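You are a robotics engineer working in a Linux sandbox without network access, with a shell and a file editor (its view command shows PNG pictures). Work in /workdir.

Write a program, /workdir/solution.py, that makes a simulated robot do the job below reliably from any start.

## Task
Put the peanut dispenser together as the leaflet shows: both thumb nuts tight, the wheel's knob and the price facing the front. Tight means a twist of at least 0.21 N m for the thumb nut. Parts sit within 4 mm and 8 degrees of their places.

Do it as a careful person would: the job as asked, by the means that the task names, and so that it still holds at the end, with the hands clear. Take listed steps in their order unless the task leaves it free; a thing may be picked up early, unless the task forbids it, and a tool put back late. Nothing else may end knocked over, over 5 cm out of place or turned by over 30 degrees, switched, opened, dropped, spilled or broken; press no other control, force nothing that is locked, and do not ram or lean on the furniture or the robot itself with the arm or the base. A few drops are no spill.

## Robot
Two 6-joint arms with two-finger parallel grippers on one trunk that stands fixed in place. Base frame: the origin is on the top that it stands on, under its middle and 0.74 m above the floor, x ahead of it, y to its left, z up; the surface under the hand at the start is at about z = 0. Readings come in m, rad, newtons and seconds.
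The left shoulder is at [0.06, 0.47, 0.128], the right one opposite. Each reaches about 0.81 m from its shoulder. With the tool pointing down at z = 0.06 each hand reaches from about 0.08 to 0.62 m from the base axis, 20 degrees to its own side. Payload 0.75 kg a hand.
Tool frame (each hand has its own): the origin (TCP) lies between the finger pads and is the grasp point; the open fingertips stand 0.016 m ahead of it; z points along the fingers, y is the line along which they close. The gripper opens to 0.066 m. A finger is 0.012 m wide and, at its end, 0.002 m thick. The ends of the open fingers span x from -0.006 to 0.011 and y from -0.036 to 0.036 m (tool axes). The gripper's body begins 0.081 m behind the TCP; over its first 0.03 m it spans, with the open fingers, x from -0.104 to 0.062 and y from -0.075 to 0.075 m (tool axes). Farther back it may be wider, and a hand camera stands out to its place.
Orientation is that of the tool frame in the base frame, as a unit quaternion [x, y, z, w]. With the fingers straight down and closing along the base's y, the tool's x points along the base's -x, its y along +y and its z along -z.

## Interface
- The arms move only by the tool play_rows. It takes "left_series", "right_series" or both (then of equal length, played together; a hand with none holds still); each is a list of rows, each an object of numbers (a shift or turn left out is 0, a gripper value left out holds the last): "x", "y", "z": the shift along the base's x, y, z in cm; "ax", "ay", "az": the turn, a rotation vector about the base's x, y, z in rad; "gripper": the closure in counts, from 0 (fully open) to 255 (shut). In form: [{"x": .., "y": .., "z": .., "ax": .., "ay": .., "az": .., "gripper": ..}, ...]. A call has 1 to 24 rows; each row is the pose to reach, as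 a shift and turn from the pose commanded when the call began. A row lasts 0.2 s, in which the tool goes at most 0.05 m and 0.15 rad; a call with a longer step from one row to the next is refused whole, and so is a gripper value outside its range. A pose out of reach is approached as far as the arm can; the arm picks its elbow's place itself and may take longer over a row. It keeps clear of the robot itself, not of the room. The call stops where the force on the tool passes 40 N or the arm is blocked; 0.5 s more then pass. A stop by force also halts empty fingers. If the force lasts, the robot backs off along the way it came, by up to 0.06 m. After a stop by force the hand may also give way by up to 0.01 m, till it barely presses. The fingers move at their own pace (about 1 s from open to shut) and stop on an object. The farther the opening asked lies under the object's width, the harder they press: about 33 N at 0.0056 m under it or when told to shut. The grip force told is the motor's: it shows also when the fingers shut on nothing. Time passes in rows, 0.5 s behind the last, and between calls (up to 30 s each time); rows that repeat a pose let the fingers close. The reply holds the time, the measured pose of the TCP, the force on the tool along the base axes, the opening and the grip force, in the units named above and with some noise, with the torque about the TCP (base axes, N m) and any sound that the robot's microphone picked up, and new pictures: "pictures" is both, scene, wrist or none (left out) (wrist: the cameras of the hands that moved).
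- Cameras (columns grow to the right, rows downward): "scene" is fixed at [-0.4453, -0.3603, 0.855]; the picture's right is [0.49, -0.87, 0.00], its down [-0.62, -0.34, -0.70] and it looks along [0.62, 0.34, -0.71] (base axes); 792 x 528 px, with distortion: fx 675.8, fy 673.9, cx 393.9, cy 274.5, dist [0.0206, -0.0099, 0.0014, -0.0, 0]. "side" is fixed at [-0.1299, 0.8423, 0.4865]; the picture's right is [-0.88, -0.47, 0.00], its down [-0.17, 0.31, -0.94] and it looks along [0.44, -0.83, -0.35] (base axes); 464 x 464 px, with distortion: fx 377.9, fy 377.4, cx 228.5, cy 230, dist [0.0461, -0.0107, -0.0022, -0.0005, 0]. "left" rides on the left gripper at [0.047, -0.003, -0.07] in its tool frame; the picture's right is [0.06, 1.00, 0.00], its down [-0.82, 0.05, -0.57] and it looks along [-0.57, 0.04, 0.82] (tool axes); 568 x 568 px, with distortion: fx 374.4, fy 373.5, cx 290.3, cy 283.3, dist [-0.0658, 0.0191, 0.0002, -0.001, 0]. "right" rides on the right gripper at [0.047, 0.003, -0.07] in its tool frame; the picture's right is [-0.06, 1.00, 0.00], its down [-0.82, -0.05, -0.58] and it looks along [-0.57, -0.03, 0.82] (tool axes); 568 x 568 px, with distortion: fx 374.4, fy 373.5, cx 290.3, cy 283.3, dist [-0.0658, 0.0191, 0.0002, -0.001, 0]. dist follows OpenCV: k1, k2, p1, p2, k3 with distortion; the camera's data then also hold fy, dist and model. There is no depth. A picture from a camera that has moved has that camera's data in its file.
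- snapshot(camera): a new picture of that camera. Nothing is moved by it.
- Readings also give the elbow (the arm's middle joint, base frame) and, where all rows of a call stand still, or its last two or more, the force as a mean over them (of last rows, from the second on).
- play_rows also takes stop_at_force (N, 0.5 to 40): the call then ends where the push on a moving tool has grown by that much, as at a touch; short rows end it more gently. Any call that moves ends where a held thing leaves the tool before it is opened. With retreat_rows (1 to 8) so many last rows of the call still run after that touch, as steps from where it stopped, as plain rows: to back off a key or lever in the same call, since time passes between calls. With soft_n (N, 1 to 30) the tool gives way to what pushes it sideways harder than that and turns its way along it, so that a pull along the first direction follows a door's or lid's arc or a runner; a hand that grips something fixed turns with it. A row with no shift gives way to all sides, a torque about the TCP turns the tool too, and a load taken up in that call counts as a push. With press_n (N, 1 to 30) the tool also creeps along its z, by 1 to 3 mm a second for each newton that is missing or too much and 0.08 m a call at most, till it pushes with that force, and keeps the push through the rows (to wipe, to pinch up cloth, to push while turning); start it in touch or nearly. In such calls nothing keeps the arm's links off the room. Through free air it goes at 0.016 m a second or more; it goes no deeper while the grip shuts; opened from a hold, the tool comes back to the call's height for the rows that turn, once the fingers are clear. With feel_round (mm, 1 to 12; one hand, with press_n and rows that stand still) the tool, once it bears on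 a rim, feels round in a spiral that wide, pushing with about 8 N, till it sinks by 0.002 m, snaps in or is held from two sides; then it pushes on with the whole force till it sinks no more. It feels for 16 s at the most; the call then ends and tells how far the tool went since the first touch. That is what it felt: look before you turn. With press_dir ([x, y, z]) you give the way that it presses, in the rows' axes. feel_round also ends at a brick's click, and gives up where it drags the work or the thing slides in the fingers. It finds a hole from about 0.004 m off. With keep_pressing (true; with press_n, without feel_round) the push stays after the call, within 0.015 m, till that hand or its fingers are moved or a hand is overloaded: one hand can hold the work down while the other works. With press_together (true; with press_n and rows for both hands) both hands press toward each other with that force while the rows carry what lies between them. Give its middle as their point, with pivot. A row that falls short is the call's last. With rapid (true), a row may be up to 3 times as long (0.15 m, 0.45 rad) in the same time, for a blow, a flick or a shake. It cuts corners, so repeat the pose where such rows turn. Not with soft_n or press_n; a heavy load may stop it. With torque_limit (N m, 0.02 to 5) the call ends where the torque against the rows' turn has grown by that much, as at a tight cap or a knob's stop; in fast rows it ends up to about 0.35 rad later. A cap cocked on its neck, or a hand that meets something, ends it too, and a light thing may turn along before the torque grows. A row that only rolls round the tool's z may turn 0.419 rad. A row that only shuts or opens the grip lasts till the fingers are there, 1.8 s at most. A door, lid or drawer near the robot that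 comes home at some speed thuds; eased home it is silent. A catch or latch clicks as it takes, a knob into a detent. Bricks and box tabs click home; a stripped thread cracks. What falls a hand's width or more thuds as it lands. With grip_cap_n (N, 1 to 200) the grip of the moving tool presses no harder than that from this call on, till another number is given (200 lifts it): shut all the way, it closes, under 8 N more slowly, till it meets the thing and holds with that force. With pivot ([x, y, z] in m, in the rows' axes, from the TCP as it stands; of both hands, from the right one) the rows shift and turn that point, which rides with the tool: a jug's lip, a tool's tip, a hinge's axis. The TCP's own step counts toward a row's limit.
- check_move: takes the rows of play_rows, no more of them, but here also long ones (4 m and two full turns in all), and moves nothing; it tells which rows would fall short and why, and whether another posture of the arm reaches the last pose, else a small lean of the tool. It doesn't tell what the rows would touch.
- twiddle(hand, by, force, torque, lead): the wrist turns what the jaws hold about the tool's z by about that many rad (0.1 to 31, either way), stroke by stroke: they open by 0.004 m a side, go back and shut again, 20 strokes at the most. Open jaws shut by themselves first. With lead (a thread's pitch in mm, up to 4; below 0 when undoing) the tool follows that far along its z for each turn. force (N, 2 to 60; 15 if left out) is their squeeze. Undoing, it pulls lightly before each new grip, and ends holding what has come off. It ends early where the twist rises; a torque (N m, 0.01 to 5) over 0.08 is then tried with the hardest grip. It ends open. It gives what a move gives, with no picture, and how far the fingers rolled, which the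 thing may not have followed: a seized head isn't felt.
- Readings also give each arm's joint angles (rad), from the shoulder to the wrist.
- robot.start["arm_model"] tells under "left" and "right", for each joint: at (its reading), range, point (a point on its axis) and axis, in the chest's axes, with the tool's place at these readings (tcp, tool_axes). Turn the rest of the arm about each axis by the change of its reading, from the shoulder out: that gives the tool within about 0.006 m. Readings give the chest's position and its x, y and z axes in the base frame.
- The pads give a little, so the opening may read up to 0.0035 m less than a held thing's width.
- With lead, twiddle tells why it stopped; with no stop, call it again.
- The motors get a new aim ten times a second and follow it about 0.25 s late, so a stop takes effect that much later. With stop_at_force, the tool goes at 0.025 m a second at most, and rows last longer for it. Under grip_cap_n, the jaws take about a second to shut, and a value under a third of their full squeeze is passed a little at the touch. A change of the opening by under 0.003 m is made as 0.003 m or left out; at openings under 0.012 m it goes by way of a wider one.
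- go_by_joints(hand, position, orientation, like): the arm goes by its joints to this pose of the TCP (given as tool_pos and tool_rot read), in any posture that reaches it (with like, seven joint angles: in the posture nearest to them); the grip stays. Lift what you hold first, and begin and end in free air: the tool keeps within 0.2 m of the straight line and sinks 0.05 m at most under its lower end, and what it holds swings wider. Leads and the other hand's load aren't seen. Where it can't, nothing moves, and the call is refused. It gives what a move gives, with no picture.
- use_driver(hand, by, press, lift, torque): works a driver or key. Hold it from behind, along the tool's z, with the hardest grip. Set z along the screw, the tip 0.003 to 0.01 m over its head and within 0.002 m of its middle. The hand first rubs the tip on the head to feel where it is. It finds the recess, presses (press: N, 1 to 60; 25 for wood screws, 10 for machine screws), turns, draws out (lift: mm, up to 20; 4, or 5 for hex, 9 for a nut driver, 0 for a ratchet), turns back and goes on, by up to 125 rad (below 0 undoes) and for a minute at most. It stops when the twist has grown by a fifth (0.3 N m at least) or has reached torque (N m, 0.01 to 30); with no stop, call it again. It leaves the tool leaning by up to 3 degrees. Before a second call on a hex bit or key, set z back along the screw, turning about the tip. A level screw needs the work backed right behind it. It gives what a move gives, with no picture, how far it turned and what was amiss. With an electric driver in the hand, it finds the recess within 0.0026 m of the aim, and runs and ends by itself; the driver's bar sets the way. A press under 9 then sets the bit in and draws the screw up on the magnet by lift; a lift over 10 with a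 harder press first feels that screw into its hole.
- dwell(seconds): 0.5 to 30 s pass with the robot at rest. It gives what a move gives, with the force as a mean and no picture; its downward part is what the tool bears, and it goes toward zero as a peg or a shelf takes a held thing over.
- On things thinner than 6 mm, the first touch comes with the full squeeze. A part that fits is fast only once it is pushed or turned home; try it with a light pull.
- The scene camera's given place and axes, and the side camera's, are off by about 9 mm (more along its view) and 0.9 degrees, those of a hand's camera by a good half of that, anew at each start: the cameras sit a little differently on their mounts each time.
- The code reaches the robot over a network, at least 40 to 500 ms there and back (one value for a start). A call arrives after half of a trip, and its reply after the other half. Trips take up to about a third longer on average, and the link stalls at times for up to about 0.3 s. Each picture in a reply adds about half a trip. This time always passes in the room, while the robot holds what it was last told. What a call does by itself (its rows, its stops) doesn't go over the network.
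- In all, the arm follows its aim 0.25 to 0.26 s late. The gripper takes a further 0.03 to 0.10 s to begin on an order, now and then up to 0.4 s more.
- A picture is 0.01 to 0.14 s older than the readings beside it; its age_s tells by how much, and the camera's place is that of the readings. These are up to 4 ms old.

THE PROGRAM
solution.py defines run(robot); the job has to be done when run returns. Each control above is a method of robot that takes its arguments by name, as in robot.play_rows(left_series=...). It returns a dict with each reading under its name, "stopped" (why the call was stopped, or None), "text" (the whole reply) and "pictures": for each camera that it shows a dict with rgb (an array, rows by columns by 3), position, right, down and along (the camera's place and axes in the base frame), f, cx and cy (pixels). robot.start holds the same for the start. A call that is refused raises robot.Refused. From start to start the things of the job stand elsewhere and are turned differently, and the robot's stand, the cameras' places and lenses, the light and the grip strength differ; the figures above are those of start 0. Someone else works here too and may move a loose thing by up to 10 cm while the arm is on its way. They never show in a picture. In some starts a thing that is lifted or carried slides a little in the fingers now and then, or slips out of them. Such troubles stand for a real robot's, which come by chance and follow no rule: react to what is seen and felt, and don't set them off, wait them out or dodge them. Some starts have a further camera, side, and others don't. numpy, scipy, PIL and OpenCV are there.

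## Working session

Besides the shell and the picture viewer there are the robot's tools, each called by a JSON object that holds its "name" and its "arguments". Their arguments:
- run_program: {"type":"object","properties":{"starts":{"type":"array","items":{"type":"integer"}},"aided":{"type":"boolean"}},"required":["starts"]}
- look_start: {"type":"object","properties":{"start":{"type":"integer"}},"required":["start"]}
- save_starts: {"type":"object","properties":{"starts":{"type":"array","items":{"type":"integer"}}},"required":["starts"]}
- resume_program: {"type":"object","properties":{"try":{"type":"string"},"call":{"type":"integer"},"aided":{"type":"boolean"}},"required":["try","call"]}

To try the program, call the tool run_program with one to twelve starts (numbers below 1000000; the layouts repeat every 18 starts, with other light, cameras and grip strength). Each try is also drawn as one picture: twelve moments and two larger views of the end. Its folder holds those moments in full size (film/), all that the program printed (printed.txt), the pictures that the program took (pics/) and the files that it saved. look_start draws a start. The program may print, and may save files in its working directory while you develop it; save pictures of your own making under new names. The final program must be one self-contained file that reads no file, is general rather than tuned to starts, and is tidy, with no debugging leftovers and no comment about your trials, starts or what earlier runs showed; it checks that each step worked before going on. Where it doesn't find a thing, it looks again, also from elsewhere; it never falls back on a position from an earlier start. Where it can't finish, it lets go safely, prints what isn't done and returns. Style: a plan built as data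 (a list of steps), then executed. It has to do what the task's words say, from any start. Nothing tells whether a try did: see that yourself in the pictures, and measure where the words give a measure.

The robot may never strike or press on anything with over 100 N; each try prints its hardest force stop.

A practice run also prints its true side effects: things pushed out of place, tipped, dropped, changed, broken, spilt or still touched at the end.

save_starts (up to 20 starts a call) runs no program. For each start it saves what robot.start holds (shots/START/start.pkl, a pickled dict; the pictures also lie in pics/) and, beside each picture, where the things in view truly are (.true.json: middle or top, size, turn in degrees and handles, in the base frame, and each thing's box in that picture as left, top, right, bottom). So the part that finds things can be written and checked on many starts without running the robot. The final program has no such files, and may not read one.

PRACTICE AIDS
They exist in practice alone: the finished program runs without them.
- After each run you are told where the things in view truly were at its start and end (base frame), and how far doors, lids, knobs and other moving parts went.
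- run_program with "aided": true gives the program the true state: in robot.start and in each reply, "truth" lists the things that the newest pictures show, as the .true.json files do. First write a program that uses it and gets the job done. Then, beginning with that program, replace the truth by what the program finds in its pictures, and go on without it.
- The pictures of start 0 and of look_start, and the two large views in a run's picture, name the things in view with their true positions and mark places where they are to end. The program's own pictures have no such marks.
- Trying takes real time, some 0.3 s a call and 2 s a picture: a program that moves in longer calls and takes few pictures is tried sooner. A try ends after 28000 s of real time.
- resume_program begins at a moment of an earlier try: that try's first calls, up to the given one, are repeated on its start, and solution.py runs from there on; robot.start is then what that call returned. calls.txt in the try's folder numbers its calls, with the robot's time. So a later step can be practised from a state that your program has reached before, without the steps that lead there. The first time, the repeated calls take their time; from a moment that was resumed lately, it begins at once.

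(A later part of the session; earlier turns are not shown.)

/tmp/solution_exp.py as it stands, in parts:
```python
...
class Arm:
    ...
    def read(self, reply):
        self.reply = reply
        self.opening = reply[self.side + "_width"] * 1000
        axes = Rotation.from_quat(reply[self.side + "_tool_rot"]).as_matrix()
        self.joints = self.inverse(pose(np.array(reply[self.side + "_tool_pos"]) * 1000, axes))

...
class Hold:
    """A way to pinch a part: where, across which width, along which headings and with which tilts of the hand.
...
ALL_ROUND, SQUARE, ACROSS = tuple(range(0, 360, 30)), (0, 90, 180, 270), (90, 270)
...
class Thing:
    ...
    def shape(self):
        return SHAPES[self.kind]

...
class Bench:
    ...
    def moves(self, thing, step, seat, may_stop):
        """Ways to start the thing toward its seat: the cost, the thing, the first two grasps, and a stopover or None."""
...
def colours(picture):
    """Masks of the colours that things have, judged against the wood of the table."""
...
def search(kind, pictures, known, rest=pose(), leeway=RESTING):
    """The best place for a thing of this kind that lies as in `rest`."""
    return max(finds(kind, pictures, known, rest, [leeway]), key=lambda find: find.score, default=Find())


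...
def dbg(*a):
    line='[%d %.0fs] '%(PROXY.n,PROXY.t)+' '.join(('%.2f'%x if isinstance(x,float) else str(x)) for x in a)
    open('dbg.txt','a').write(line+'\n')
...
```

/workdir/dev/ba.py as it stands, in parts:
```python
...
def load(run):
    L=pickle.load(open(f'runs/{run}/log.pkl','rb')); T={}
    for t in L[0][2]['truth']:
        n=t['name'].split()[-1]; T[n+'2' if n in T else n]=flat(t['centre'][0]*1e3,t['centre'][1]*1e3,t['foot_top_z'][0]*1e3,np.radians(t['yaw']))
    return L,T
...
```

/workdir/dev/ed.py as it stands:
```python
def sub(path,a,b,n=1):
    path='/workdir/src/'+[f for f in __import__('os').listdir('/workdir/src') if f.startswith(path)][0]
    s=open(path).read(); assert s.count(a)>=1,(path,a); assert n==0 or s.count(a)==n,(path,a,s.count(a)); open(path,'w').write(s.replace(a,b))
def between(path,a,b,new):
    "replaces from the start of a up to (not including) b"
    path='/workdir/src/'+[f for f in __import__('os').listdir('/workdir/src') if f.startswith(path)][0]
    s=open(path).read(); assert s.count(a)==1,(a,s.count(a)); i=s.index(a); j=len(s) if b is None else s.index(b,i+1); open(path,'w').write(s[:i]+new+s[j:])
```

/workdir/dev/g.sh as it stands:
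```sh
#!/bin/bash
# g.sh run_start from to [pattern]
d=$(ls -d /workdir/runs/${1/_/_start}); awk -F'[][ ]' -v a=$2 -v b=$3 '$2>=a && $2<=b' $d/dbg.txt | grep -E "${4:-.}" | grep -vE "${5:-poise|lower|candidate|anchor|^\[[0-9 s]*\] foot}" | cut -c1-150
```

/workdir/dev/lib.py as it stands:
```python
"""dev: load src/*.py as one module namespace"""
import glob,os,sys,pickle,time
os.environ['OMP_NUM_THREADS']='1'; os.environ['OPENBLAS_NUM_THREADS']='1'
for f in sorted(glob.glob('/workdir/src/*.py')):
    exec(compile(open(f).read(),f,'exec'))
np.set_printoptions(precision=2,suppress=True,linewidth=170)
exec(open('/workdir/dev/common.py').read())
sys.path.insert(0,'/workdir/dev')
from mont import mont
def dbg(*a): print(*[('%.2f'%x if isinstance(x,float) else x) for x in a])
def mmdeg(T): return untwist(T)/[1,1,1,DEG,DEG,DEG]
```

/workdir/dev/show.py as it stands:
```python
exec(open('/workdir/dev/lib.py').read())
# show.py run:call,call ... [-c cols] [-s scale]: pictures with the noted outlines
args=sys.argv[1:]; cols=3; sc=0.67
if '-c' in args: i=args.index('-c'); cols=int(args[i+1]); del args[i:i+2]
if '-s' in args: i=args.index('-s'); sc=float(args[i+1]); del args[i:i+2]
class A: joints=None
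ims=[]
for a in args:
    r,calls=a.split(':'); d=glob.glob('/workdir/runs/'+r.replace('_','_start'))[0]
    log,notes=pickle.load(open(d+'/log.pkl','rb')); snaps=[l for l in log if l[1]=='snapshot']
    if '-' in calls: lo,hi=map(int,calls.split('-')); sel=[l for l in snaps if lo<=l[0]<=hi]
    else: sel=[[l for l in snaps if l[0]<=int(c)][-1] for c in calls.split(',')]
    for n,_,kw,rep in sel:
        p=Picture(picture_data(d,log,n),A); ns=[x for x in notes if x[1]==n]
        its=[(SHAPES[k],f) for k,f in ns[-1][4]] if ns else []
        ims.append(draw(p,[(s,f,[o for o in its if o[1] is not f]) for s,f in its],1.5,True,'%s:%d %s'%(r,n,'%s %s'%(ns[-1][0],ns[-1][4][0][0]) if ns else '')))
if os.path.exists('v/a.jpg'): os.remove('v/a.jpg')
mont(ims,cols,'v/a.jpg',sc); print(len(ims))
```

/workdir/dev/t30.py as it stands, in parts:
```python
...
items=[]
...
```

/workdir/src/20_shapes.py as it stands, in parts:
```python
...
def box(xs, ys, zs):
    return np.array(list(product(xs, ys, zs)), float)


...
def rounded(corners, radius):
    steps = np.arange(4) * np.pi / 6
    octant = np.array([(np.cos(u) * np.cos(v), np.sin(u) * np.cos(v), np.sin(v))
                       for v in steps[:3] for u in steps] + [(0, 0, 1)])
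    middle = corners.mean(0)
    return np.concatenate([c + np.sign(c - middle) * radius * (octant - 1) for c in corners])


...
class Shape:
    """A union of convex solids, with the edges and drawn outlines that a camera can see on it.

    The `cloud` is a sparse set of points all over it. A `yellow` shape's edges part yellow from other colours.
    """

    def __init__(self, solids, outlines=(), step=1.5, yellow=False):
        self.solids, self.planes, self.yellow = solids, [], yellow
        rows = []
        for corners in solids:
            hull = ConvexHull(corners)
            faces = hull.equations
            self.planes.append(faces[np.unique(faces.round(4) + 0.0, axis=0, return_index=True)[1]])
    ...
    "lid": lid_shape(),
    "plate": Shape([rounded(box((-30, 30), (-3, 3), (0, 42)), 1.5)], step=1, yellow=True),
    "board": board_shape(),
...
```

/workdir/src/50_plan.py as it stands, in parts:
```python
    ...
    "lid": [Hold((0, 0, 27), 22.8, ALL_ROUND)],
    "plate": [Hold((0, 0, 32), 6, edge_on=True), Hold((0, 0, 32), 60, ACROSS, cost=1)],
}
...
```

View /workdir/v/a.jpg

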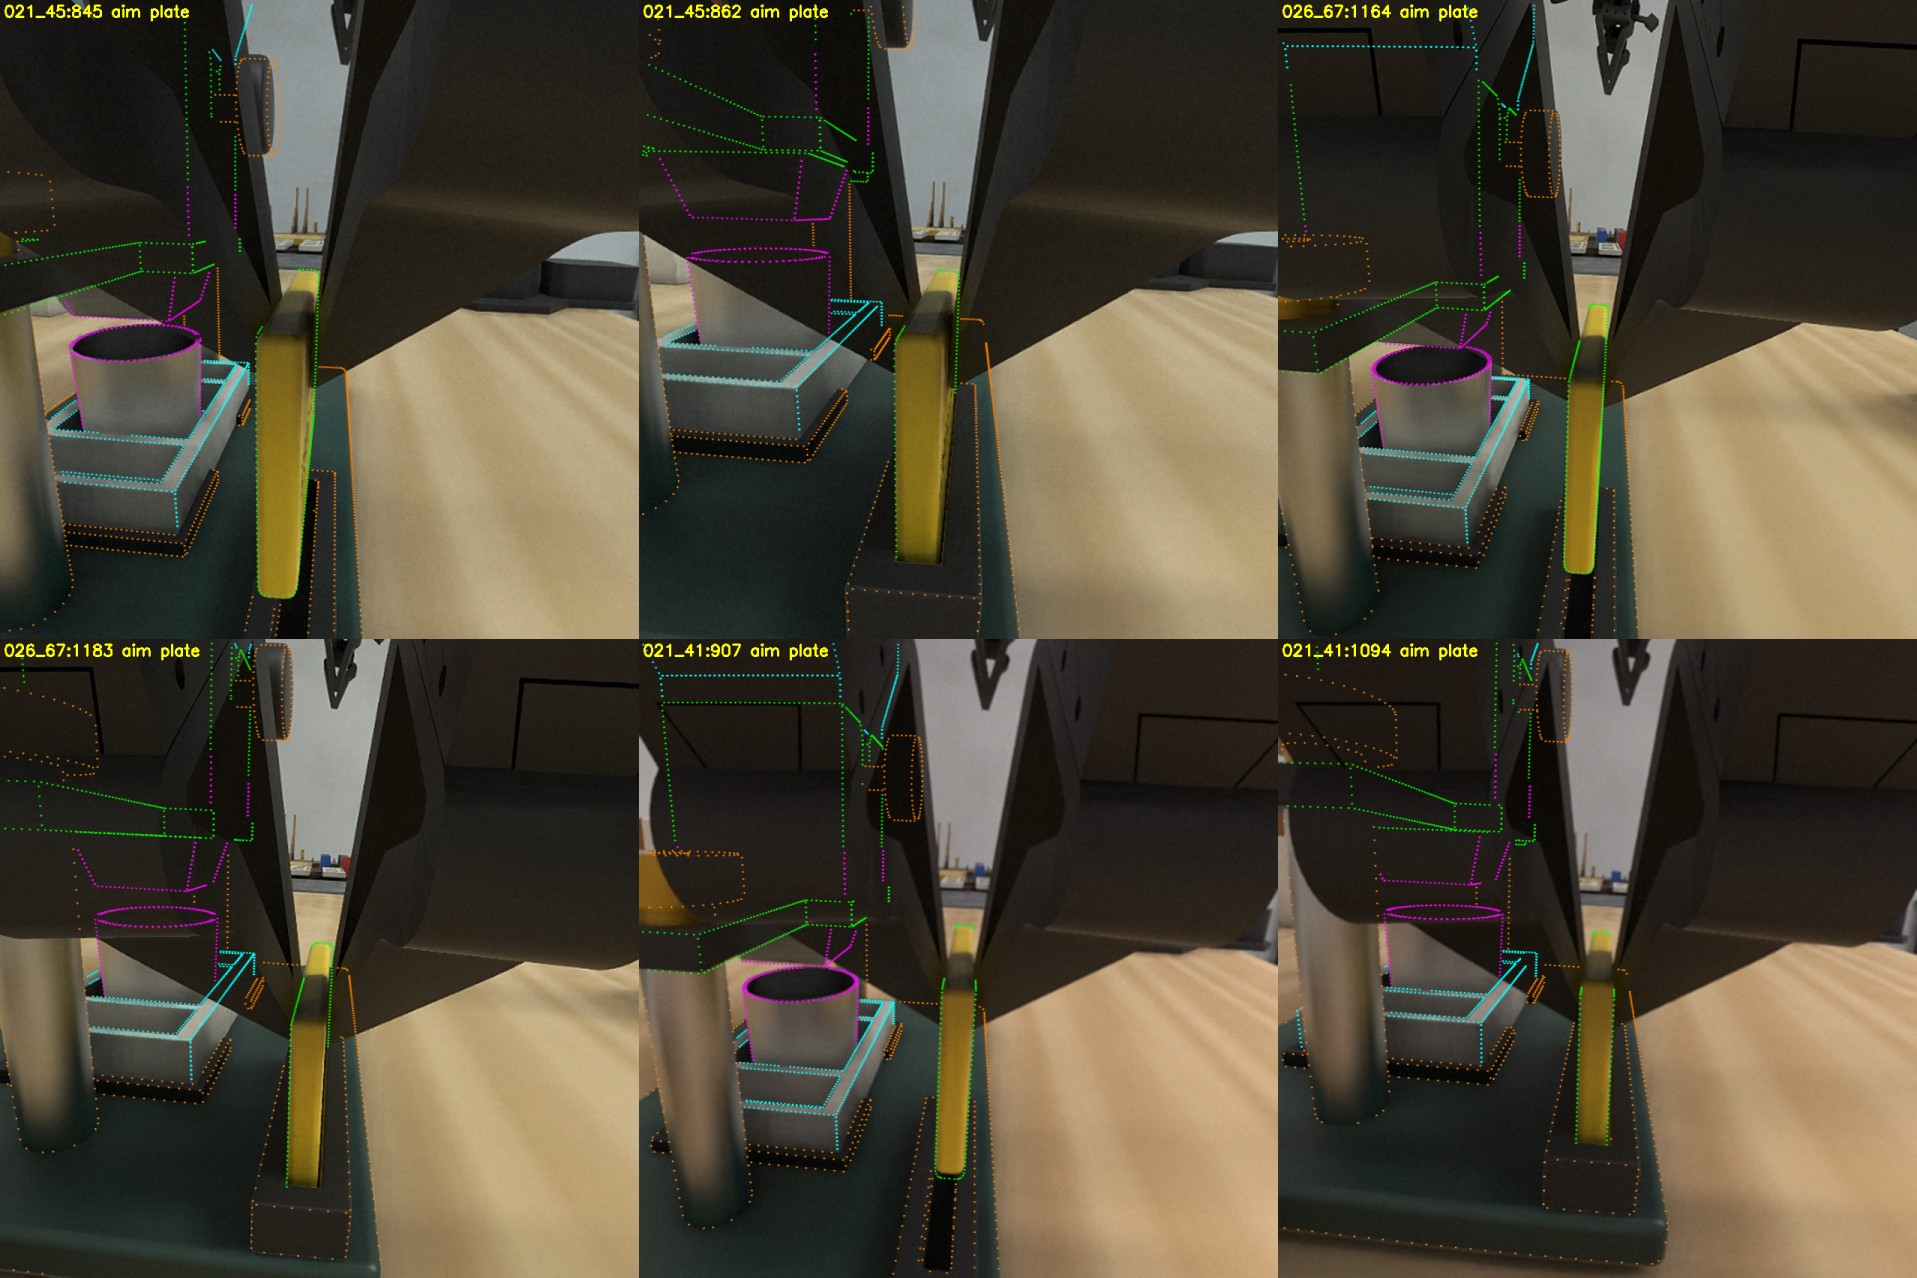

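```bash
cd /workdir && cat > /tmp/e.py <<'EOF'
exec(open('dev/ed.py').read())
sub('20', '''Shape([rounded(box((-30, 30), (-3, 3), (0, 42)), 1.5)], step=1, yellow=True)''', '''Shape([rounded(box((-30, 30), (-3.1, 3.1), (0, 42)), 1.5)], step=(2, 0.2, 2), yellow=True)''')
sub('20', '''    The `cloud` is a sparse set of points all over it. A `yellow` shape's edges part yellow from other colours.
''', '''    Edge points lie a `step` apart, which may differ by axis so that short edges get their say. The `cloud` is a
    sparse set of points all over the shape. A `yellow` shape's edges part yellow from other colours.
''')
sub('50', '''[Hold((0, 0, 32), 6, edge_on=True), Hold((0, 0, 32), 60, ACROSS, cost=1)]''', '''[Hold((0, 0, 32), 6, tilts=(20, 30, 40, 50), edge_on=True), Hold((0, 0, 32), 6, cost=0.5, edge_on=True)]''')
EOF
python /tmp/e.py; dev/g.sh 026_71 0 99999 "CHECKPOINT 8|FETCH hopper|TROUBLE"; n=$(grep -m1 "CHECKPOINT 8" runs/026_start71/dbg.txt | sed 's/^\[\([0-9]*\) .*/\1/'); dev/g.sh 026_71 $n $((n+150)) "track|host|in hand|ATTEMPT|  at " | cut -c1-120 | head -70
```

```text
[684 1209s] CHECKPOINT 8 hopper call 684 real 1919s cpu 58s
[684 1209s] FETCH hopper hopper right tilt 20 [0.84] None
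[1021 1656s] TROUBLE the hopper does not go in
[1052 1732s] FETCH hopper hopper right tilt 10 [1.29, 1.54] None
[684 1209s]    track 0.71 692 [-0.27  0.3  -0.36 -0.01 -0.06  0.06]
[686 1214s]    track 0.71 758 [-0.79 -0.04  0.71  0.16 -0.25 -0.08]
[686 1214s]    host 0.78 366 [-0.15  0.17  0.    0.    0.05 -0.  ]
[709 1248s]    in hand 0.68 601 [-1.26  0.    3.9   0.27 -0.19  0.25]
[709 1248s]    track 0.64 624 [ 0.26  0.05  1.84 -0.55 -0.54 -0.25]
[709 1248s]    host 0.55 109 [-1.02 -0.23  0.    0.   -0.   -0.96]
[709 1248s]    at [ 1.1   0.22 27.33 -0.97  0.22  1.1 ]
[711 1251s]    in hand 0.70 601 [-0.01  0.    0.04  0.    0.03 -0.01]
[711 1251s]    track 0.62 575 [-0.5  -0.02 -0.78 -0.18 -0.16  0.11]
[711 1251s]    host 0.00 0 [-0. -0.  0. -0. -0. -0.]
[711 1251s]    at [-0.11  0.35 13.16  0.04  0.48 -0.34]
[726 1270s] ATTEMPT hopper [0. 0.] [0.58 1.77 8.26] 3.76 q2 1.37
[727 1270s]    in hand 0.74 601 [ 0.01  0.    0.   -0.02 -0.03 -0.01]
[727 1270s]    track 0.65 472 [-0.26 -0.03 -0.23 -0.14 -0.09  0.25]
[727 1270s]    host 0.00 0 [-0. -0.  0. -0. -0. -0.]
[727 1270s]    at [ 0.6   2.06  8.48 -0.12  0.12 -0.19]
[735 1281s] ATTEMPT hopper [0. 0.] [-2.33 -1.19  9.5 ] 5.00 q2 1.36
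[736 1281s]    in hand 0.67 601 [-0.    0.   -0.01 -0.    0.02  0.  ]
[736 1281s]    track 0.67 557 [-0.38 -0.05 -2.08 -0.88 -0.35  0.37]
[736 1281s]    host 0.82 61 [ 0.02  0.53 -0.    0.    0.    0.06]
[736 1281s]    at [-2.36 -0.77 11.64 -0.32  0.99 -0.41]
[752 1302s] ATTEMPT hopper [0. 0.] [-1.41  0.95 10.57] 6.07 q2 1.36
[753 1302s]    in hand 0.69 601 [-0.01  0.    0.02  0.01  0.02  0.  ]
[753 1302s]    track 0.57 570 [-0.3  -0.35  0.31 -0.08 -0.01 -0.63]
[753 1302s]    host 0.83 47 [-0.32  0.    0.    0.    0.    0.33]
[753 1302s]    at [-1.8   1.22 10.24  0.24  0.66  0.35]
[769 1325s] ATTEMPT hopper [0. 0.] [-1.89  0.27 10.33] 5.83 q2 1.37
[770 1325s]    in hand 0.70 601 [-0.   -0.   -0.    0.02  0.04  0.01]
[770 1325s]    track 0.65 567 [-0.03  0.19 -0.17 -0.11 -0.12 -0.33]
[770 1325s]    host 0.85 60 [ 0.03 -0.03  0.    0.    0.    0.62]
[770 1325s]    at [-1.77  0.26 10.51  0.31  0.88  0.54]
[786 1345s] ATTEMPT hopper [0. 0.] [-2.15 -0.01 10.22] 5.72 q2 1.37
[787 1345s]    in hand 0.70 601 [ 0.03 -0.   -0.01  0.01  0.04  0.01]
[787 1345s]    track 0.66 594 [-0.26  0.71  0.42 -0.13 -0.07 -0.35]
[787 1345s]    host 0.82 60 [-0.2   0.45 -0.    0.    0.01  0.34]
[787 1345s]    at [-1.54  0.24  9.82 -0.48  1.19 -0.13]
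[802 1364s] ATTEMPT hopper [0. 0.] [-0.98  2.25 10.21] 5.71 q2 1.35
[803 1364s]    in hand 0.69 601 [-0.02  0.01 -0.   -0.    0.14 -0.  ]
[803 1364s]    track 0.64 573 [ 0.04 -0.56 -0.01 -0.21 -0.04 -0.01]
[803 1364s]    host 0.83 64 [-0.17  0.53  0.    0.    0.    0.75]
[803 1364s]    at [-1.73  2.21 10.23  0.03  0.61  0.02]
[816 1381s] ATTEMPT hopper [0. 0.] [ 0.95 -0.33  9.17] 4.67 q2 1.36
[817 1381s]    in hand 0.71 602 [ 0.07 -0.   -0.08  0.19  1.27  0.07]
[817 1381s]    track 0.69 592 [-0.17  0.1  -0.13  0.09 -0.08 -0.1 ]
[817 1381s]    host 0.00 0 [-0. -0.  0.  0. -0.  0.]
[817 1381s]    at [-1.03 -0.48  9.44 -0.76  1.8  -0.05]
[834 1403s] ATTEMPT hopper [0. 0.] [ 0.33 -0.42  9.65] 5.15 q2 1.34
```

```bash
cd /workdir && dev/g.sh 026_71 709 753 "poise|lower|ATTEMPT" | cut -c1-150 | head -56; python dev/show.py 026_71:686,711,736,753 -c 4 -s 0.56
```

```text
[726 1270s] ATTEMPT hopper [0. 0.] [0.58 1.77 8.26] 3.76 q2 1.37
[735 1281s] ATTEMPT hopper [0. 0.] [-2.33 -1.19  9.5 ] 5.00 q2 1.36
[752 1302s] ATTEMPT hopper [0. 0.] [-1.41  0.95 10.57] 6.07 q2 1.36
4
```

View /workdir/v/a.jpg

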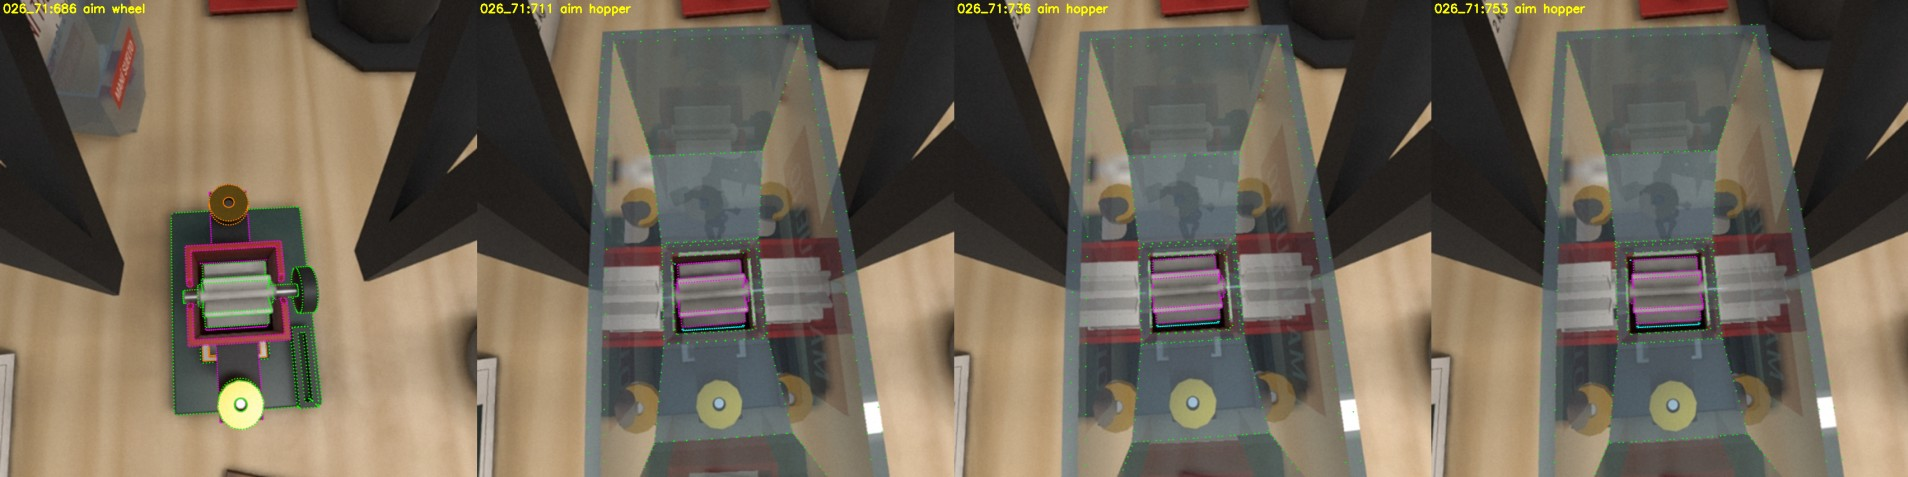

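```bash
cd /workdir && cat dev/g.sh; dev/g.sh 026_71 709 753 "poise|lower|ATTEMPT" "XXX" | cut -c1-150 | head -56
```

```text
#!/bin/bash
# g.sh run_start from to [pattern]
d=$(ls -d /workdir/runs/${1/_/_start}); awk -F'[][ ]' -v a=$2 -v b=$3 '$2>=a && $2<=b' $d/dbg.txt | grep -E "${4:-.}" | grep -vE "${5:-poise|lower|candidate|anchor|^\[[0-9 s]*\] foot}" | cut -c1-150
[709 1248s]       poise [ 7.37 -0.   21.87  1.2 ] 13.33 [ 15.93 -23.53  77.04 -23.26 -74.27  18.9 ] [0. 0. 0. 0. 0. 0.]
[710 1251s]       poise [-0.1   0.    0.2  -0.29] -1.58 [-0.   -3.97  0.    0.    0.   -0.  ] [-1.  0. -1.  0.  1.  0.]
[711 1251s]       poise [ 0.26  0.    0.7  -0.35] 2.16 [ 0.    2.84  2.47  0.    0.   -0.  ] [-1.  0. -1.  0.  1.  0.]
[712 1253s]       poise [ 0.68  0.    0.   -0.43] -1.74 [ 1.48 -3.77  0.    0.    0.   -6.81] [-1.  0. -3.  0.  1.  0.]
[713 1254s]       poise [-1.    0.   -0.25 -0.29] -2.52 [-2.15 -4.84 -0.    0.    0.   -0.  ] [-1.  0. -3.  0.  1.  0.]
[714 1255s]       poise [-1.1   0.   -1.35  0.2 ] -2.92 [-2.39 -2.68 -4.76  0.    0.    0.  ] [-1.  0. -3.  0.  7.  0.]
[715 1257s]       poise [-0.12  0.   -0.55  0.24] 0.49 [-0.    2.61 -1.92  0.    0.    0.  ] [-1.  0. -3.  1.  7. -1.]
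[716 1258s]       poise [0.27 0.   0.49 0.31] 3.04 [0.   5.36 1.72 0.   0.   0.  ] [-1.  0. -3.  1.  7. -3.]
[717 1259s]       poise [0.72 0.   1.48 0.35] -0.71 [ 1.55 -5.58  5.19  0.    0.    0.  ] [-1. -1. -3.  1.  7. -3.]
[718 1260s]       poise [-0.16  0.    1.01  0.13] 2.05 [-0.    1.71  3.55  0.    0.    0.  ] [-1. -1.  2.  1.  6. -3.]
[719 1262s]       poise [-0.51 -0.    0.1   0.13] -3.25 [-1.09 -7.39  0.    0.    0.    0.  ] [-1. -1. -1.  1.  6. -3.]
[720 1263s]       poise [-0.21  0.   -1.59  0.03] 0.18 [-0.    4.84 -5.6   0.    0.    0.  ] [-1. -1. -1.  1.  6. -3.]
[721 1264s]       poise [-0.51  0.   -0.72  0.09] 2.84 [-1.11  8.26 -2.54  0.    0.    0.  ] [-1. -1. -1.  1.  6. -3.]
[722 1265s]       poise [0.54 0.   0.42 0.12] -0.96 [ 1.18 -3.22  1.47  0.    0.    0.  ] [-1. -2. -1.  2.  6. -2.]
[723 1266s]       poise [-1.34  0.    0.48  0.24] -1.40 [-2.91 -4.4   1.68  0.    0.    0.  ] [-2. -2.  1.  2.  6. -2.]
[724 1268s]       poise [ 0.37  0.   -0.47  0.2 ] -2.68 [ 0.   -4.52 -1.65  0.    0.    0.  ] [-2. -2. -0.  2.  6. -2.]
[726 1270s]       lower 3.76 [-1.76  0.6 ] [0.   7.64 0.   0.   0.   0.  ] [-3.2, -4.5, -3.0]
[726 1270s] ATTEMPT hopper [0. 0.] [0.58 1.77 8.26] 3.76 q2 1.37
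[727 1270s]       poise [ 2.02 -0.    0.53  0.07] -2.52 [ 4.38 -6.85  1.85  0.    0.    0.  ] [-2. -2. -0.  2.  6. -2.]
[728 1272s]       poise [ 0.92  0.   -0.36 -0.09] 0.14 [ 2.    1.37 -0.    0.    0.   -0.  ] [-1. -2. -0.  2.  5. -2.]
[729 1273s]       poise [ 0.81  0.   -0.54 -0.1 ] 0.24 [ 1.76  2.1  -1.89  0.    0.   -0.  ] [ 1. -2. -0.  2.  5. -2.]
[730 1275s]       poise [1.19 0.   0.31 0.12] 2.12 [2.57 3.88 0.   0.   0.   0.  ] [ 1. -2. -0.  2.  5. -4.]
[731 1276s]       poise [-1.14  0.    0.75 -0.03] -1.41 [-2.48 -5.17  2.63  0.    0.   -0.  ] [-0. -3. -0.  2.  5. -4.]
[732 1277s]       poise [-0.48  0.    0.62  0.02] -1.74 [-1.04 -5.54  2.2   0.    0.    0.  ] [-0. -3.  2.  1.  5. -4.]
[733 1278s]       poise [ 1.22  0.   -1.   -0.02] -0.16 [ 2.66  2.5  -3.5   0.    0.   -0.  ] [-0. -3.  4.  1.  6. -4.]
[734 1280s]       poise [ 0.03  0.    0.25 -0.03] 1.82 [ 0.    3.35  0.    0.    0.   -0.  ] [-0. -3.  4.  1.  6. -3.]
[735 1281s]       lower 5.00 [ 1.17 -2.34] [0.   7.64 0.   0.   0.   0.  ] [-3.2, -5.3, -3.4]
[735 1281s] ATTEMPT hopper [0. 0.] [-2.33 -1.19  9.5 ] 5.00 q2 1.36
[736 1281s]       poise [-1.83  0.    2.1  -0.74] 0.64 [ -3.95  -4.57   7.4    0.     0.   -11.64] [-0. -3.  4.  1.  6. -3.]
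[737 1284s]       poise [ 3.   -0.    1.04  0.08] -0.97 [  6.47  -6.66   3.68 -19.17   0.     0.  ] [-0. -3.  6.  1.  6. -3.]
[738 1285s]       poise [-1.08  0.   -2.17  0.63] -0.57 [-2.32  4.77 -7.64  0.    0.   10.  ] [-1. -3.  3.  1.  4. -3.]
[739 1286s]       poise [ 1.    0.   -2.39  0.16] -0.18 [ 2.16  6.41 -8.42  0.    0.    0.  ] [-1. -3.  3.  1.  4.  6.]
[740 1288s]       poise [0.16 0.   1.13 0.06] 1.73 [0.   0.69 3.98 0.   0.   0.  ] [-1. -4.  3.  1.  4.  3.]
[741 1289s]       poise [-1.25  0.   -0.28 -0.15] -0.46 [-2.68 -0.27 -0.    0.    0.   -0.  ] [-1. -4.  1.  1.  4.  3.]
[742 1290s]       poise [-1.16  0.   -0.24 -0.14] -0.56 [-2.5  -0.61 -0.    0.    0.   -0.  ] [-1. -4.  1.  4.  4.  3.]
[743 1291s]       poise [-0.99  0.   -0.27 -0.3 ] -0.57 [-2.13 -0.54 -0.    0.    0.   -0.  ] [-1. -4.  1.  6.  4.  3.]
[744 1292s]       poise [-0.68  0.   -0.34 -0.44] -0.59 [-1.47 -0.36 -0.    0.    0.   -6.96] [-1. -4.  1.  7.  4.  3.]
[745 1294s]       poise [ 3.03  0.   -0.7   0.27] -2.47 [ 6.52 -3.18 -2.47  0.    0.    0.  ] [-1. -4.  1.  4.  4.  3.]
[746 1295s]       poise [0.22 0.   0.35 0.43] -0.31 [ 0.   -1.61  0.    0.    0.    6.83] [-0. -4.  1.  4.  5.  2.]
[747 1296s]       poise [-1.07  0.    1.17 -0.31] 1.56 [-2.3   0.09  4.13  0.    0.   -0.  ] [-0. -4.  1.  4.  5.  2.]
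[748 1297s]       poise [ 2.    0.    0.67 -0.06] 1.37 [ 4.3   1.32  2.36  0.    0.   -0.  ] [-0. -4.  1.  2.  5.  2.]
[749 1299s]       poise [ 0.09  0.   -0.67 -0.32] -0.21 [ 0.    1.45 -2.35  0.    0.   -0.  ] [-0. -4. -0.  2.  5.  2.]
[751 1301s]       lower 5.97 [-0.1   0.16] [0.   7.65 0.   0.   0.   0.  ] [-1.8, -4.9, -2.6]
[752 1302s]       lower 6.07 [-0.95 -1.41] [0.   7.64 0.   0.   0.   0.  ] [-4.3, -6.8, -2.7]
[752 1302s] ATTEMPT hopper [0. 0.] [-1.41  0.95 10.57] 6.07 q2 1.36
[753 1302s]       poise [-0.21 -0.    2.25  0.4 ] -0.76 [-0.   -7.91  7.91  0.    0.    0.  ] [-0. -4. -0.  2.  5.  2.]
```

```bash
cd /workdir && cat > dev/att.py <<'EOF'
import sys,glob,re,collections,numpy as np
np.set_printoptions(precision=2,suppress=True,linewidth=170)
for run in sys.argv[1:]:
    by=collections.defaultdict(list); pz=collections.defaultdict(list); low=[]
    for d in sorted(glob.glob('/workdir/runs/%s_start*'%run)):
        n=0; cnt=collections.Counter(); ab=[]
        for l in open(d+'/dbg.txt'):
            if '   at [' in l: n=0; ab=[]
            m=re.search(r'poise \[.*?\] (\S+) \[',l)
            if m: n+=1; ab.append(float(m.group(1)))
            m=re.search(r'ATTEMPT (.*?) \[.*q2 (\S+)',l)
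            if m:
                cnt[m.group(1)]+=1; pz[round(float(m.group(2))*5)/5].append(n); low+=ab[1:]
        for k,v in cnt.items(): by[k].append(v)
    print(run)
    for k,v in by.items(): print('  %-10s'%k,v,'%.1f'%np.mean(v))
    print('  poise tries by q2',{k:(len(v),round(float(np.mean(v)),1),int(np.sum(np.array(v)>=14))) for k,v in sorted(pz.items())})
    print('  above pct',np.percentile(low,[1,5,25,50,75,95,99]))
EOF
python dev/att.py 021 026
```

```text
021
  dish       [3, 1, 2, 2, 1, 2, 5, 1, 2, 1, 2, 2] 2.0
  cup        [1, 1, 1, 1, 1, 1, 1, 1, 1, 1, 1, 1] 1.0
  bridge     [3, 2, 3, 6, 3, 4, 2, 3, 2, 4, 2, 2] 3.0
  left nut   [2, 1, 2, 2, 1, 1, 1, 1, 1, 2, 3, 1] 1.5
  right nut  [1, 1, 2, 1, 1, 1, 3, 1, 1, 3, 2, 1] 1.5
  spout      [2, 2, 2, 2, 2, 2, 2, 2, 2, 2, 2] 2.0
  housing    [1, 1, 1, 1, 1, 3, 1, 2, 1, 1, 1] 1.3
  wheel      [2, 2, 2, 3, 2, 2, 2, 2, 3, 2, 2] 2.2
  hopper     [2, 2, 1, 1, 1, 1, 1, 1, 1, 1, 1] 1.2
  lid        [3, 1, 1, 1, 1, 1, 2, 1, 2, 1, 1] 1.4
  plate      [1, 4, 1, 1, 17, 1, 2, 1, 1, 1, 2] 2.9
  poise tries by q2 {1.2: (12, 5.4, 1), 1.4: (125, 6.5, 20), 1.6: (49, 4.6, 2), 1.8: (22, 7.3, 5), 2.0: (20, 8.2, 5)}
  above pct [-4.04 -2.84 -1.27 -0.11  1.03  2.61  3.52]
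026
  dish       [1, 2, 1, 2, 1, 4, 3, 1, 4, 1, 1, 1] 1.8
  cup        [2, 2, 2, 2, 2, 2, 2, 3, 4, 2, 2, 2] 2.2
  bridge     [5, 3, 2, 3, 3, 2, 2, 2, 5, 2, 2, 3] 2.8
  left nut   [3, 1, 2, 2, 1, 2, 2, 1, 1, 1, 1, 1] 1.5
  right nut  [2, 9, 1, 1, 1, 1, 2, 1, 1, 2, 1, 3] 2.1
  spout      [2, 2, 2, 2, 2, 2, 2, 2, 2, 2, 2, 2] 2.0
  housing    [1, 4, 1, 1, 1, 1, 1, 3, 1, 1, 1, 1] 1.4
  wheel      [3, 2, 2, 2, 2, 2, 2, 2, 2, 2, 2, 2] 2.1
  hopper     [2, 1, 2, 1, 4, 2, 2, 2, 2, 1, 25, 1] 3.8
  lid        [1, 2, 1, 1, 1, 1, 1, 1, 1, 1, 1, 1] 1.1
  plate      [3, 1, 1, 1, 6, 2, 1, 1, 3, 16, 1, 18] 4.5
  poise tries by q2 {1.0: (6, 7.0, 1), 1.2: (24, 7.5, 7), 1.4: (136, 5.9, 16), 1.6: (71, 5.9, 9), 1.8: (57, 7.6, 11), 2.0: (9, 5.8, 0), 2.4: (1, 4.0, 0)}
  above pct [-4.06 -2.78 -1.16 -0.21  0.81  2.69  3.88]
```

```bash
cd /workdir && dev/g.sh 026_67 0 99999 "STROKE|TROUBLE|CHECKPOINT [45]" | cut -c1-130 | head -40
```

```text
[304 512s] STROKE 7.37 0.00 27.40 2.47 [ 3.4  -0.35  7.09] q2 1.56
[318 545s] STROKE 6.04 0.00 27.00 2.47 [ 2.31 -0.18  7.96] q2 1.56
[331 577s] STROKE 5.01 0.00 27.00 2.47 [1.73 0.13 8.24] q2 1.56
[343 607s] STROKE 3.77 0.00 27.00 2.48 [ 1.78 -0.08  7.22] q2 1.55
[361 646s] STROKE 3.00 0.00 27.00 2.47 [ 1.28  0.22 10.07] q2 1.55
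[376 680s] STROKE 1.65 0.00 27.00 2.47 [ 1.31 -0.26  9.63] q2 1.56
[391 714s] STROKE 0.75 0.33 27.00 1.64 [1.15 1.25 8.37] q2 1.56
[397 723s] CHECKPOINT 4 right nut call 397 real 1143s cpu 41s
[402 752s] TROUBLE the nut is not where it was
[407 763s] CHECKPOINT 5 right nut call 407 real 1200s cpu 58s
[495 953s] STROKE 8.04 0.00 28.90 2.47 [1.33 0.01 9.7 ] q2 0.79
[513 993s] STROKE 7.22 0.00 27.00 2.47 [ 2.62 -0.27  0.86] q2 0.78
[531 1032s] STROKE 5.81 0.00 27.00 2.47 [-0.01  0.04  6.17] q2 0.81
[549 1073s] STROKE 5.60 0.00 27.00 2.47 [ 2.91 -0.7   9.77] q2 0.79
[567 1112s] STROKE 4.08 0.00 27.00 2.47 [ 1.08 -0.24 10.76] q2 0.80
[579 1142s] STROKE 3.04 0.00 27.00 2.47 [ 1.95 -0.31  7.36] q2 0.80
[608 1195s] STROKE 1.84 0.11 27.00 2.08 [0.81 0.26 4.77] q2 0.82
[623 1223s] TROUBLE the fingers missed the nut
[624 1224s] TROUBLE the left arm stopped: stopped in row 2 (left hand): the held thing left the tool; the commanded pose is now th
[658 1280s] STROKE 0.91 0.38 27.00 -2.33 [-0.63 -2.55 11.89] q2 0.84
```

```bash
cd /workdir && dev/g.sh 026_67 579 626 "" "track|XXX" | cut -c1-150; for d in runs/02[136]_start*; do grep -h STROKE $d/dbg.txt | awk -v d=$d '$NF<1.0{n++; s=s" "$(NF-2)} END{if(n)print d,n,s}'; done
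```

```text
[579 1142s] STROKE 3.04 0.00 27.00 2.47 [ 1.95 -0.31  7.36] q2 0.80
[585 1157s] stroke nut 0.75 [-0.24  0.16  1.84]
[585 1157s]       poise [-0.44  0.    0.54 -0.01] 11.55 [-0.   19.62  0.    0.    0.   -0.  ] [ 1.  1.  7. -1. -2. -8.]
[586 1159s]       poise [-0.55 -0.    4.67  0.  ] -0.13 [ -0.   -13.52  24.17   0.   -21.16   0.  ] [ 1. -1.  7. -1. -2. -8.]
[587 1160s]       poise [-0.51 -0.    0.37  0.  ] -2.35 [-0.   -5.36  0.    0.    0.    0.  ] [ 1. -1. 12. -1.  3. -8.]
[588 1162s]       poise [-0.86 -0.   -1.01  0.  ] -3.17 [-1.58 -2.94 -5.22  0.    0.    0.  ] [ 1. -1. 12. -1.  1. -8.]
[589 1163s]       poise [ 0.01  0.   -1.   -0.01] -0.01 [ 0.    2.83 -5.17  0.    0.   -0.  ] [ 1. -1. 12. -1. -0. -6.]
[590 1164s]       poise [ 0.42  0.   -0.82 -0.  ] 0.78 [ 0.    3.77 -4.25  0.    0.   -0.  ] [ 1. -1. 12. -1. -0. -5.]
[591 1166s]       poise [0.73 0.   0.52 0.  ] 2.82 [1.34 3.7  0.   0.   0.   0.  ] [ 1. -1. 12. -1. -0. -6.]
[592 1167s]       poise [-1.4  -0.    1.23 -0.  ] -2.33 [-2.57 -7.78  6.39  0.    0.   -0.  ] [-0. -3. 12. -1. -0. -6.]
[608 1195s]    twists [0.   0.11 0.06 0.09 0.08 0.11 0.11 0.04 0.09 0.07 0.05]
[608 1195s] STROKE 1.84 0.11 27.00 2.08 [0.81 0.26 4.77] q2 0.82
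[614 1209s] stroke nut 0.79 [-0.27  0.24  0.79]
[614 1209s]       poise [-6.07 -0.   14.64  0.05] 18.11 [-11.14  -8.65  75.86  31.8  -56.02   0.  ] [-0. -3. 11. -1. -5. -6.]
[615 1211s]       poise [-5.78 -0.   12.75  0.07] 16.05 [-10.6   -6.98  66.07  26.   -54.77   0.  ] [-0. -3. 15.  3. -3. -6.]
[616 1212s]       poise [-3.68 -0.   12.45  0.06] 15.79 [ -6.75  -6.56  64.5   18.98 -47.96   0.  ] [-0. -3. 15.  6.  4. -6.]
[617 1214s]       poise [ 0.12 -0.    9.55  0.08] 10.20 [  0.    -8.51  49.47   0.   -34.24   0.  ] [-0. -3. 15.  8. 12. -6.]
[618 1215s]       poise [0.39 0.   6.53 0.08] 16.09 [  0.    10.82  33.85   0.   -25.39   0.  ] [-0. -3. 15.  8.  8. -6.]
[619 1217s]       poise [ 0.66 -0.    6.92  0.09] 6.15 [  1.21  -8.43  35.86   0.   -28.68   0.  ] [-0. -7. 15.  8.  8. -6.]
[620 1218s]       poise [-3.42 -0.   10.43  0.08] 12.26 [ -6.28  -7.23  54.03   0.   -37.26   0.  ] [-3. -7. 15.  8. 11. -6.]
[621 1220s]       poise [0.5  0.   8.43 0.08] 13.33 [  0.     0.4   43.66   0.   -30.91   0.  ] [-3. -7. 15.  7. 11. -6.]
[623 1223s] TROUBLE the fingers missed the nut
[624 1224s] TROUBLE the left arm stopped: stopped in row 2 (left hand): the held thing left the tool; the commanded pose is now the measured one
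[626 1228s]    route 1078.68 6.00 40.00 6.00
runs/021_start47 7  6.04] 9.38] 7.24] ] 5.07] 6.19] 11.56]
runs/023_start49 7  8.73] 7.72] 7.77] 8.46] ] 8.23] 10.26]
runs/026_start65 7  9.63] 10.18] 7.63] 4.37] 7.37] 7.57] 8.48]
runs/026_start67 8  ] 0.86] 6.17] 9.77] 10.76] 7.36] 4.77] 11.89]
```

```bash
cd /workdir && python - <<'EOF'
import pickle,numpy as np
np.set_printoptions(precision=3,suppress=True,linewidth=170)
mv=pickle.load(open('runs/026_start67/moves.pkl','rb'))
log,notes=pickle.load(open('runs/026_start67/log.pkl','rb'))
for m in mv:
    if 606<=m[0]<=623: print(m[0],len(m[4]),'aim',m[4][-1],'got-aim',(m[5]-m[4][-1])*1000,m[7], log[m[0]][3]['left_width'])
print(log[615][3]['text'][:600])
EOF
python dev/show.py 026_67:585,614 -c 2 -s 0.7
```

```text
606 3 aim [-1.054  0.718  0.812  0.017  1.548  2.027] got-aim [  1.796  22.11    8.164  -4.41   -0.049 -35.521] [-2.8, 6.0, -14.8] 0.027
607 3 aim [-1.054  0.718  0.812  0.017  1.548  2.067] got-aim [  1.378  20.778  10.625  -3.251  -2.366 -37.992] [-3.4, 5.3, -12.8] 0.027
608 3 aim [-1.054  0.718  0.812  0.017  1.548  2.107] got-aim [  3.462  20.985  10.213  -8.591  -2.246 -29.822] [-0.3, 0.3, -9.7] 0.027
609 2 aim [-1.05   0.717  0.814  0.008  1.546  2.077] got-aim [  2.045  21.285  10.35   -5.291  -2.563 -13.917] [8.6, -16.3, -3.4] 0.027
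610 4 aim [-1.05   0.717  0.814  0.008  1.546  2.077] got-aim [  2.227  18.02    5.709  -7.163   1.851 -17.71 ] [5.9, -9.4, -1.2] 0.0418
611 3 aim [-1.05   0.687  0.814  0.008  1.546  2.077] got-aim [  1.892  22.37   -1.512  -6.627   2.524 -20.056] [5.1, -9.7, -0.5] 0.0418
612 24 aim [-1.05   0.687  0.814  0.008  1.546 -1.004] got-aim [  -5.024   62.785 -128.301    9.876  108.305  -19.324] [-8.2, 13.8, -4.3] 0.0418
613 16 aim [-1.05   0.687  0.814  0.008  1.546 -2.93 ] got-aim [  8.715  57.034 -74.446 -25.82   58.655  -9.045] [10.0, -18.1, 2.8] 0.0418
615 4 aim [-1.054  0.7    0.825  0.017  1.54  -2.93 ] got-aim [ 12.049  41.579 -75.311 -28.378  63.457 -13.598] [4.9, -8.9, 3.2] 0.0418
616 3 aim [-1.059  0.698  0.829  0.027  1.53  -2.93 ] got-aim [ 12.44   43.945 -77.706 -31.782  66.58  -12.619] [6.3, -11.4, 3.3] 0.0418
617 4 aim [-1.061  0.691  0.829  0.032  1.53  -2.93 ] got-aim [ 12.661  52.444 -62.646 -29.1    52.876 -11.965] [10.0, -17.5, 1.7] 0.0418
618 3 aim [-1.061  0.683  0.829  0.032  1.53  -2.93 ] got-aim [ 11.642  41.621 -47.053 -27.74   44.012 -12.944] [7.9, -13.5, 0.5] 0.0418
619 3 aim [-1.061  0.726  0.829  0.032  1.53  -2.93 ] got-aim [ 10.486  16.993 -49.063 -26.013  47.333 -14.082] [-4.2, 6.5, -0.1] 0.0418
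620 4 aim [-1.048  0.687  0.829  0.032  1.53  -2.93 ] got-aim [  4.173  55.49  -67.218 -25.712  55.865 -13.827] [9.1, -18.4, 2.8] 0.0418
621 3 aim [-1.06   0.684  0.829  0.032  1.53  -2.93 ] got-aim [  8.443  50.731 -56.859 -23.831  49.545 -14.511] [10.1, -18.6, 2.4] 0.0418
622 3 aim [-1.06   0.724  0.829  0.032  1.53  -2.93 ] got-aim [  8.258  30.007 -75.105 -23.313  61.989 -15.799] [-1.8, 2.8, 2.1] 0.0418
623 4 aim [-1.06   0.724  0.829  0.032  1.53  -2.93 ] got-aim [  7.782  28.078 -62.229 -27.507  31.492 -18.161] [1.5, -3.0, -0.2] 0.0243
time_s: 1211.0
left_tool_pos: [0.3382, -0.0107, 0.1331]
left_tool_rot: [0.813, -0.581, 0.019, 0.015]
left_contact_force: [4.9, -8.9, 3.2]
left_ft_torque: [0.14, 0.17, -0.01]
left_width: 0.0418
left_grip_force: 0.0
left_joint angles: [1.042, 0.744, 0.0, 0.747, 0.012, 1.604, 2.943]
left_elbow: [0.1849, 0.257, 0.308]
right_tool_pos: [0.2703, -0.4718, 0.3148]
right_tool_rot: [-0.001, 0.999, 0.002, 0.043]
right_contact_force: [0.6, 0.9, -0.2]
right_ft_torque: [0.0, 0.0, 0.0]
right_width: 0.0661
right_grip_force: 0.0
right_joint angles: [-0.014, -0.501, 0.0, 1.752, 0.005, 1.803, -0.014]
right_elbow:
2
```

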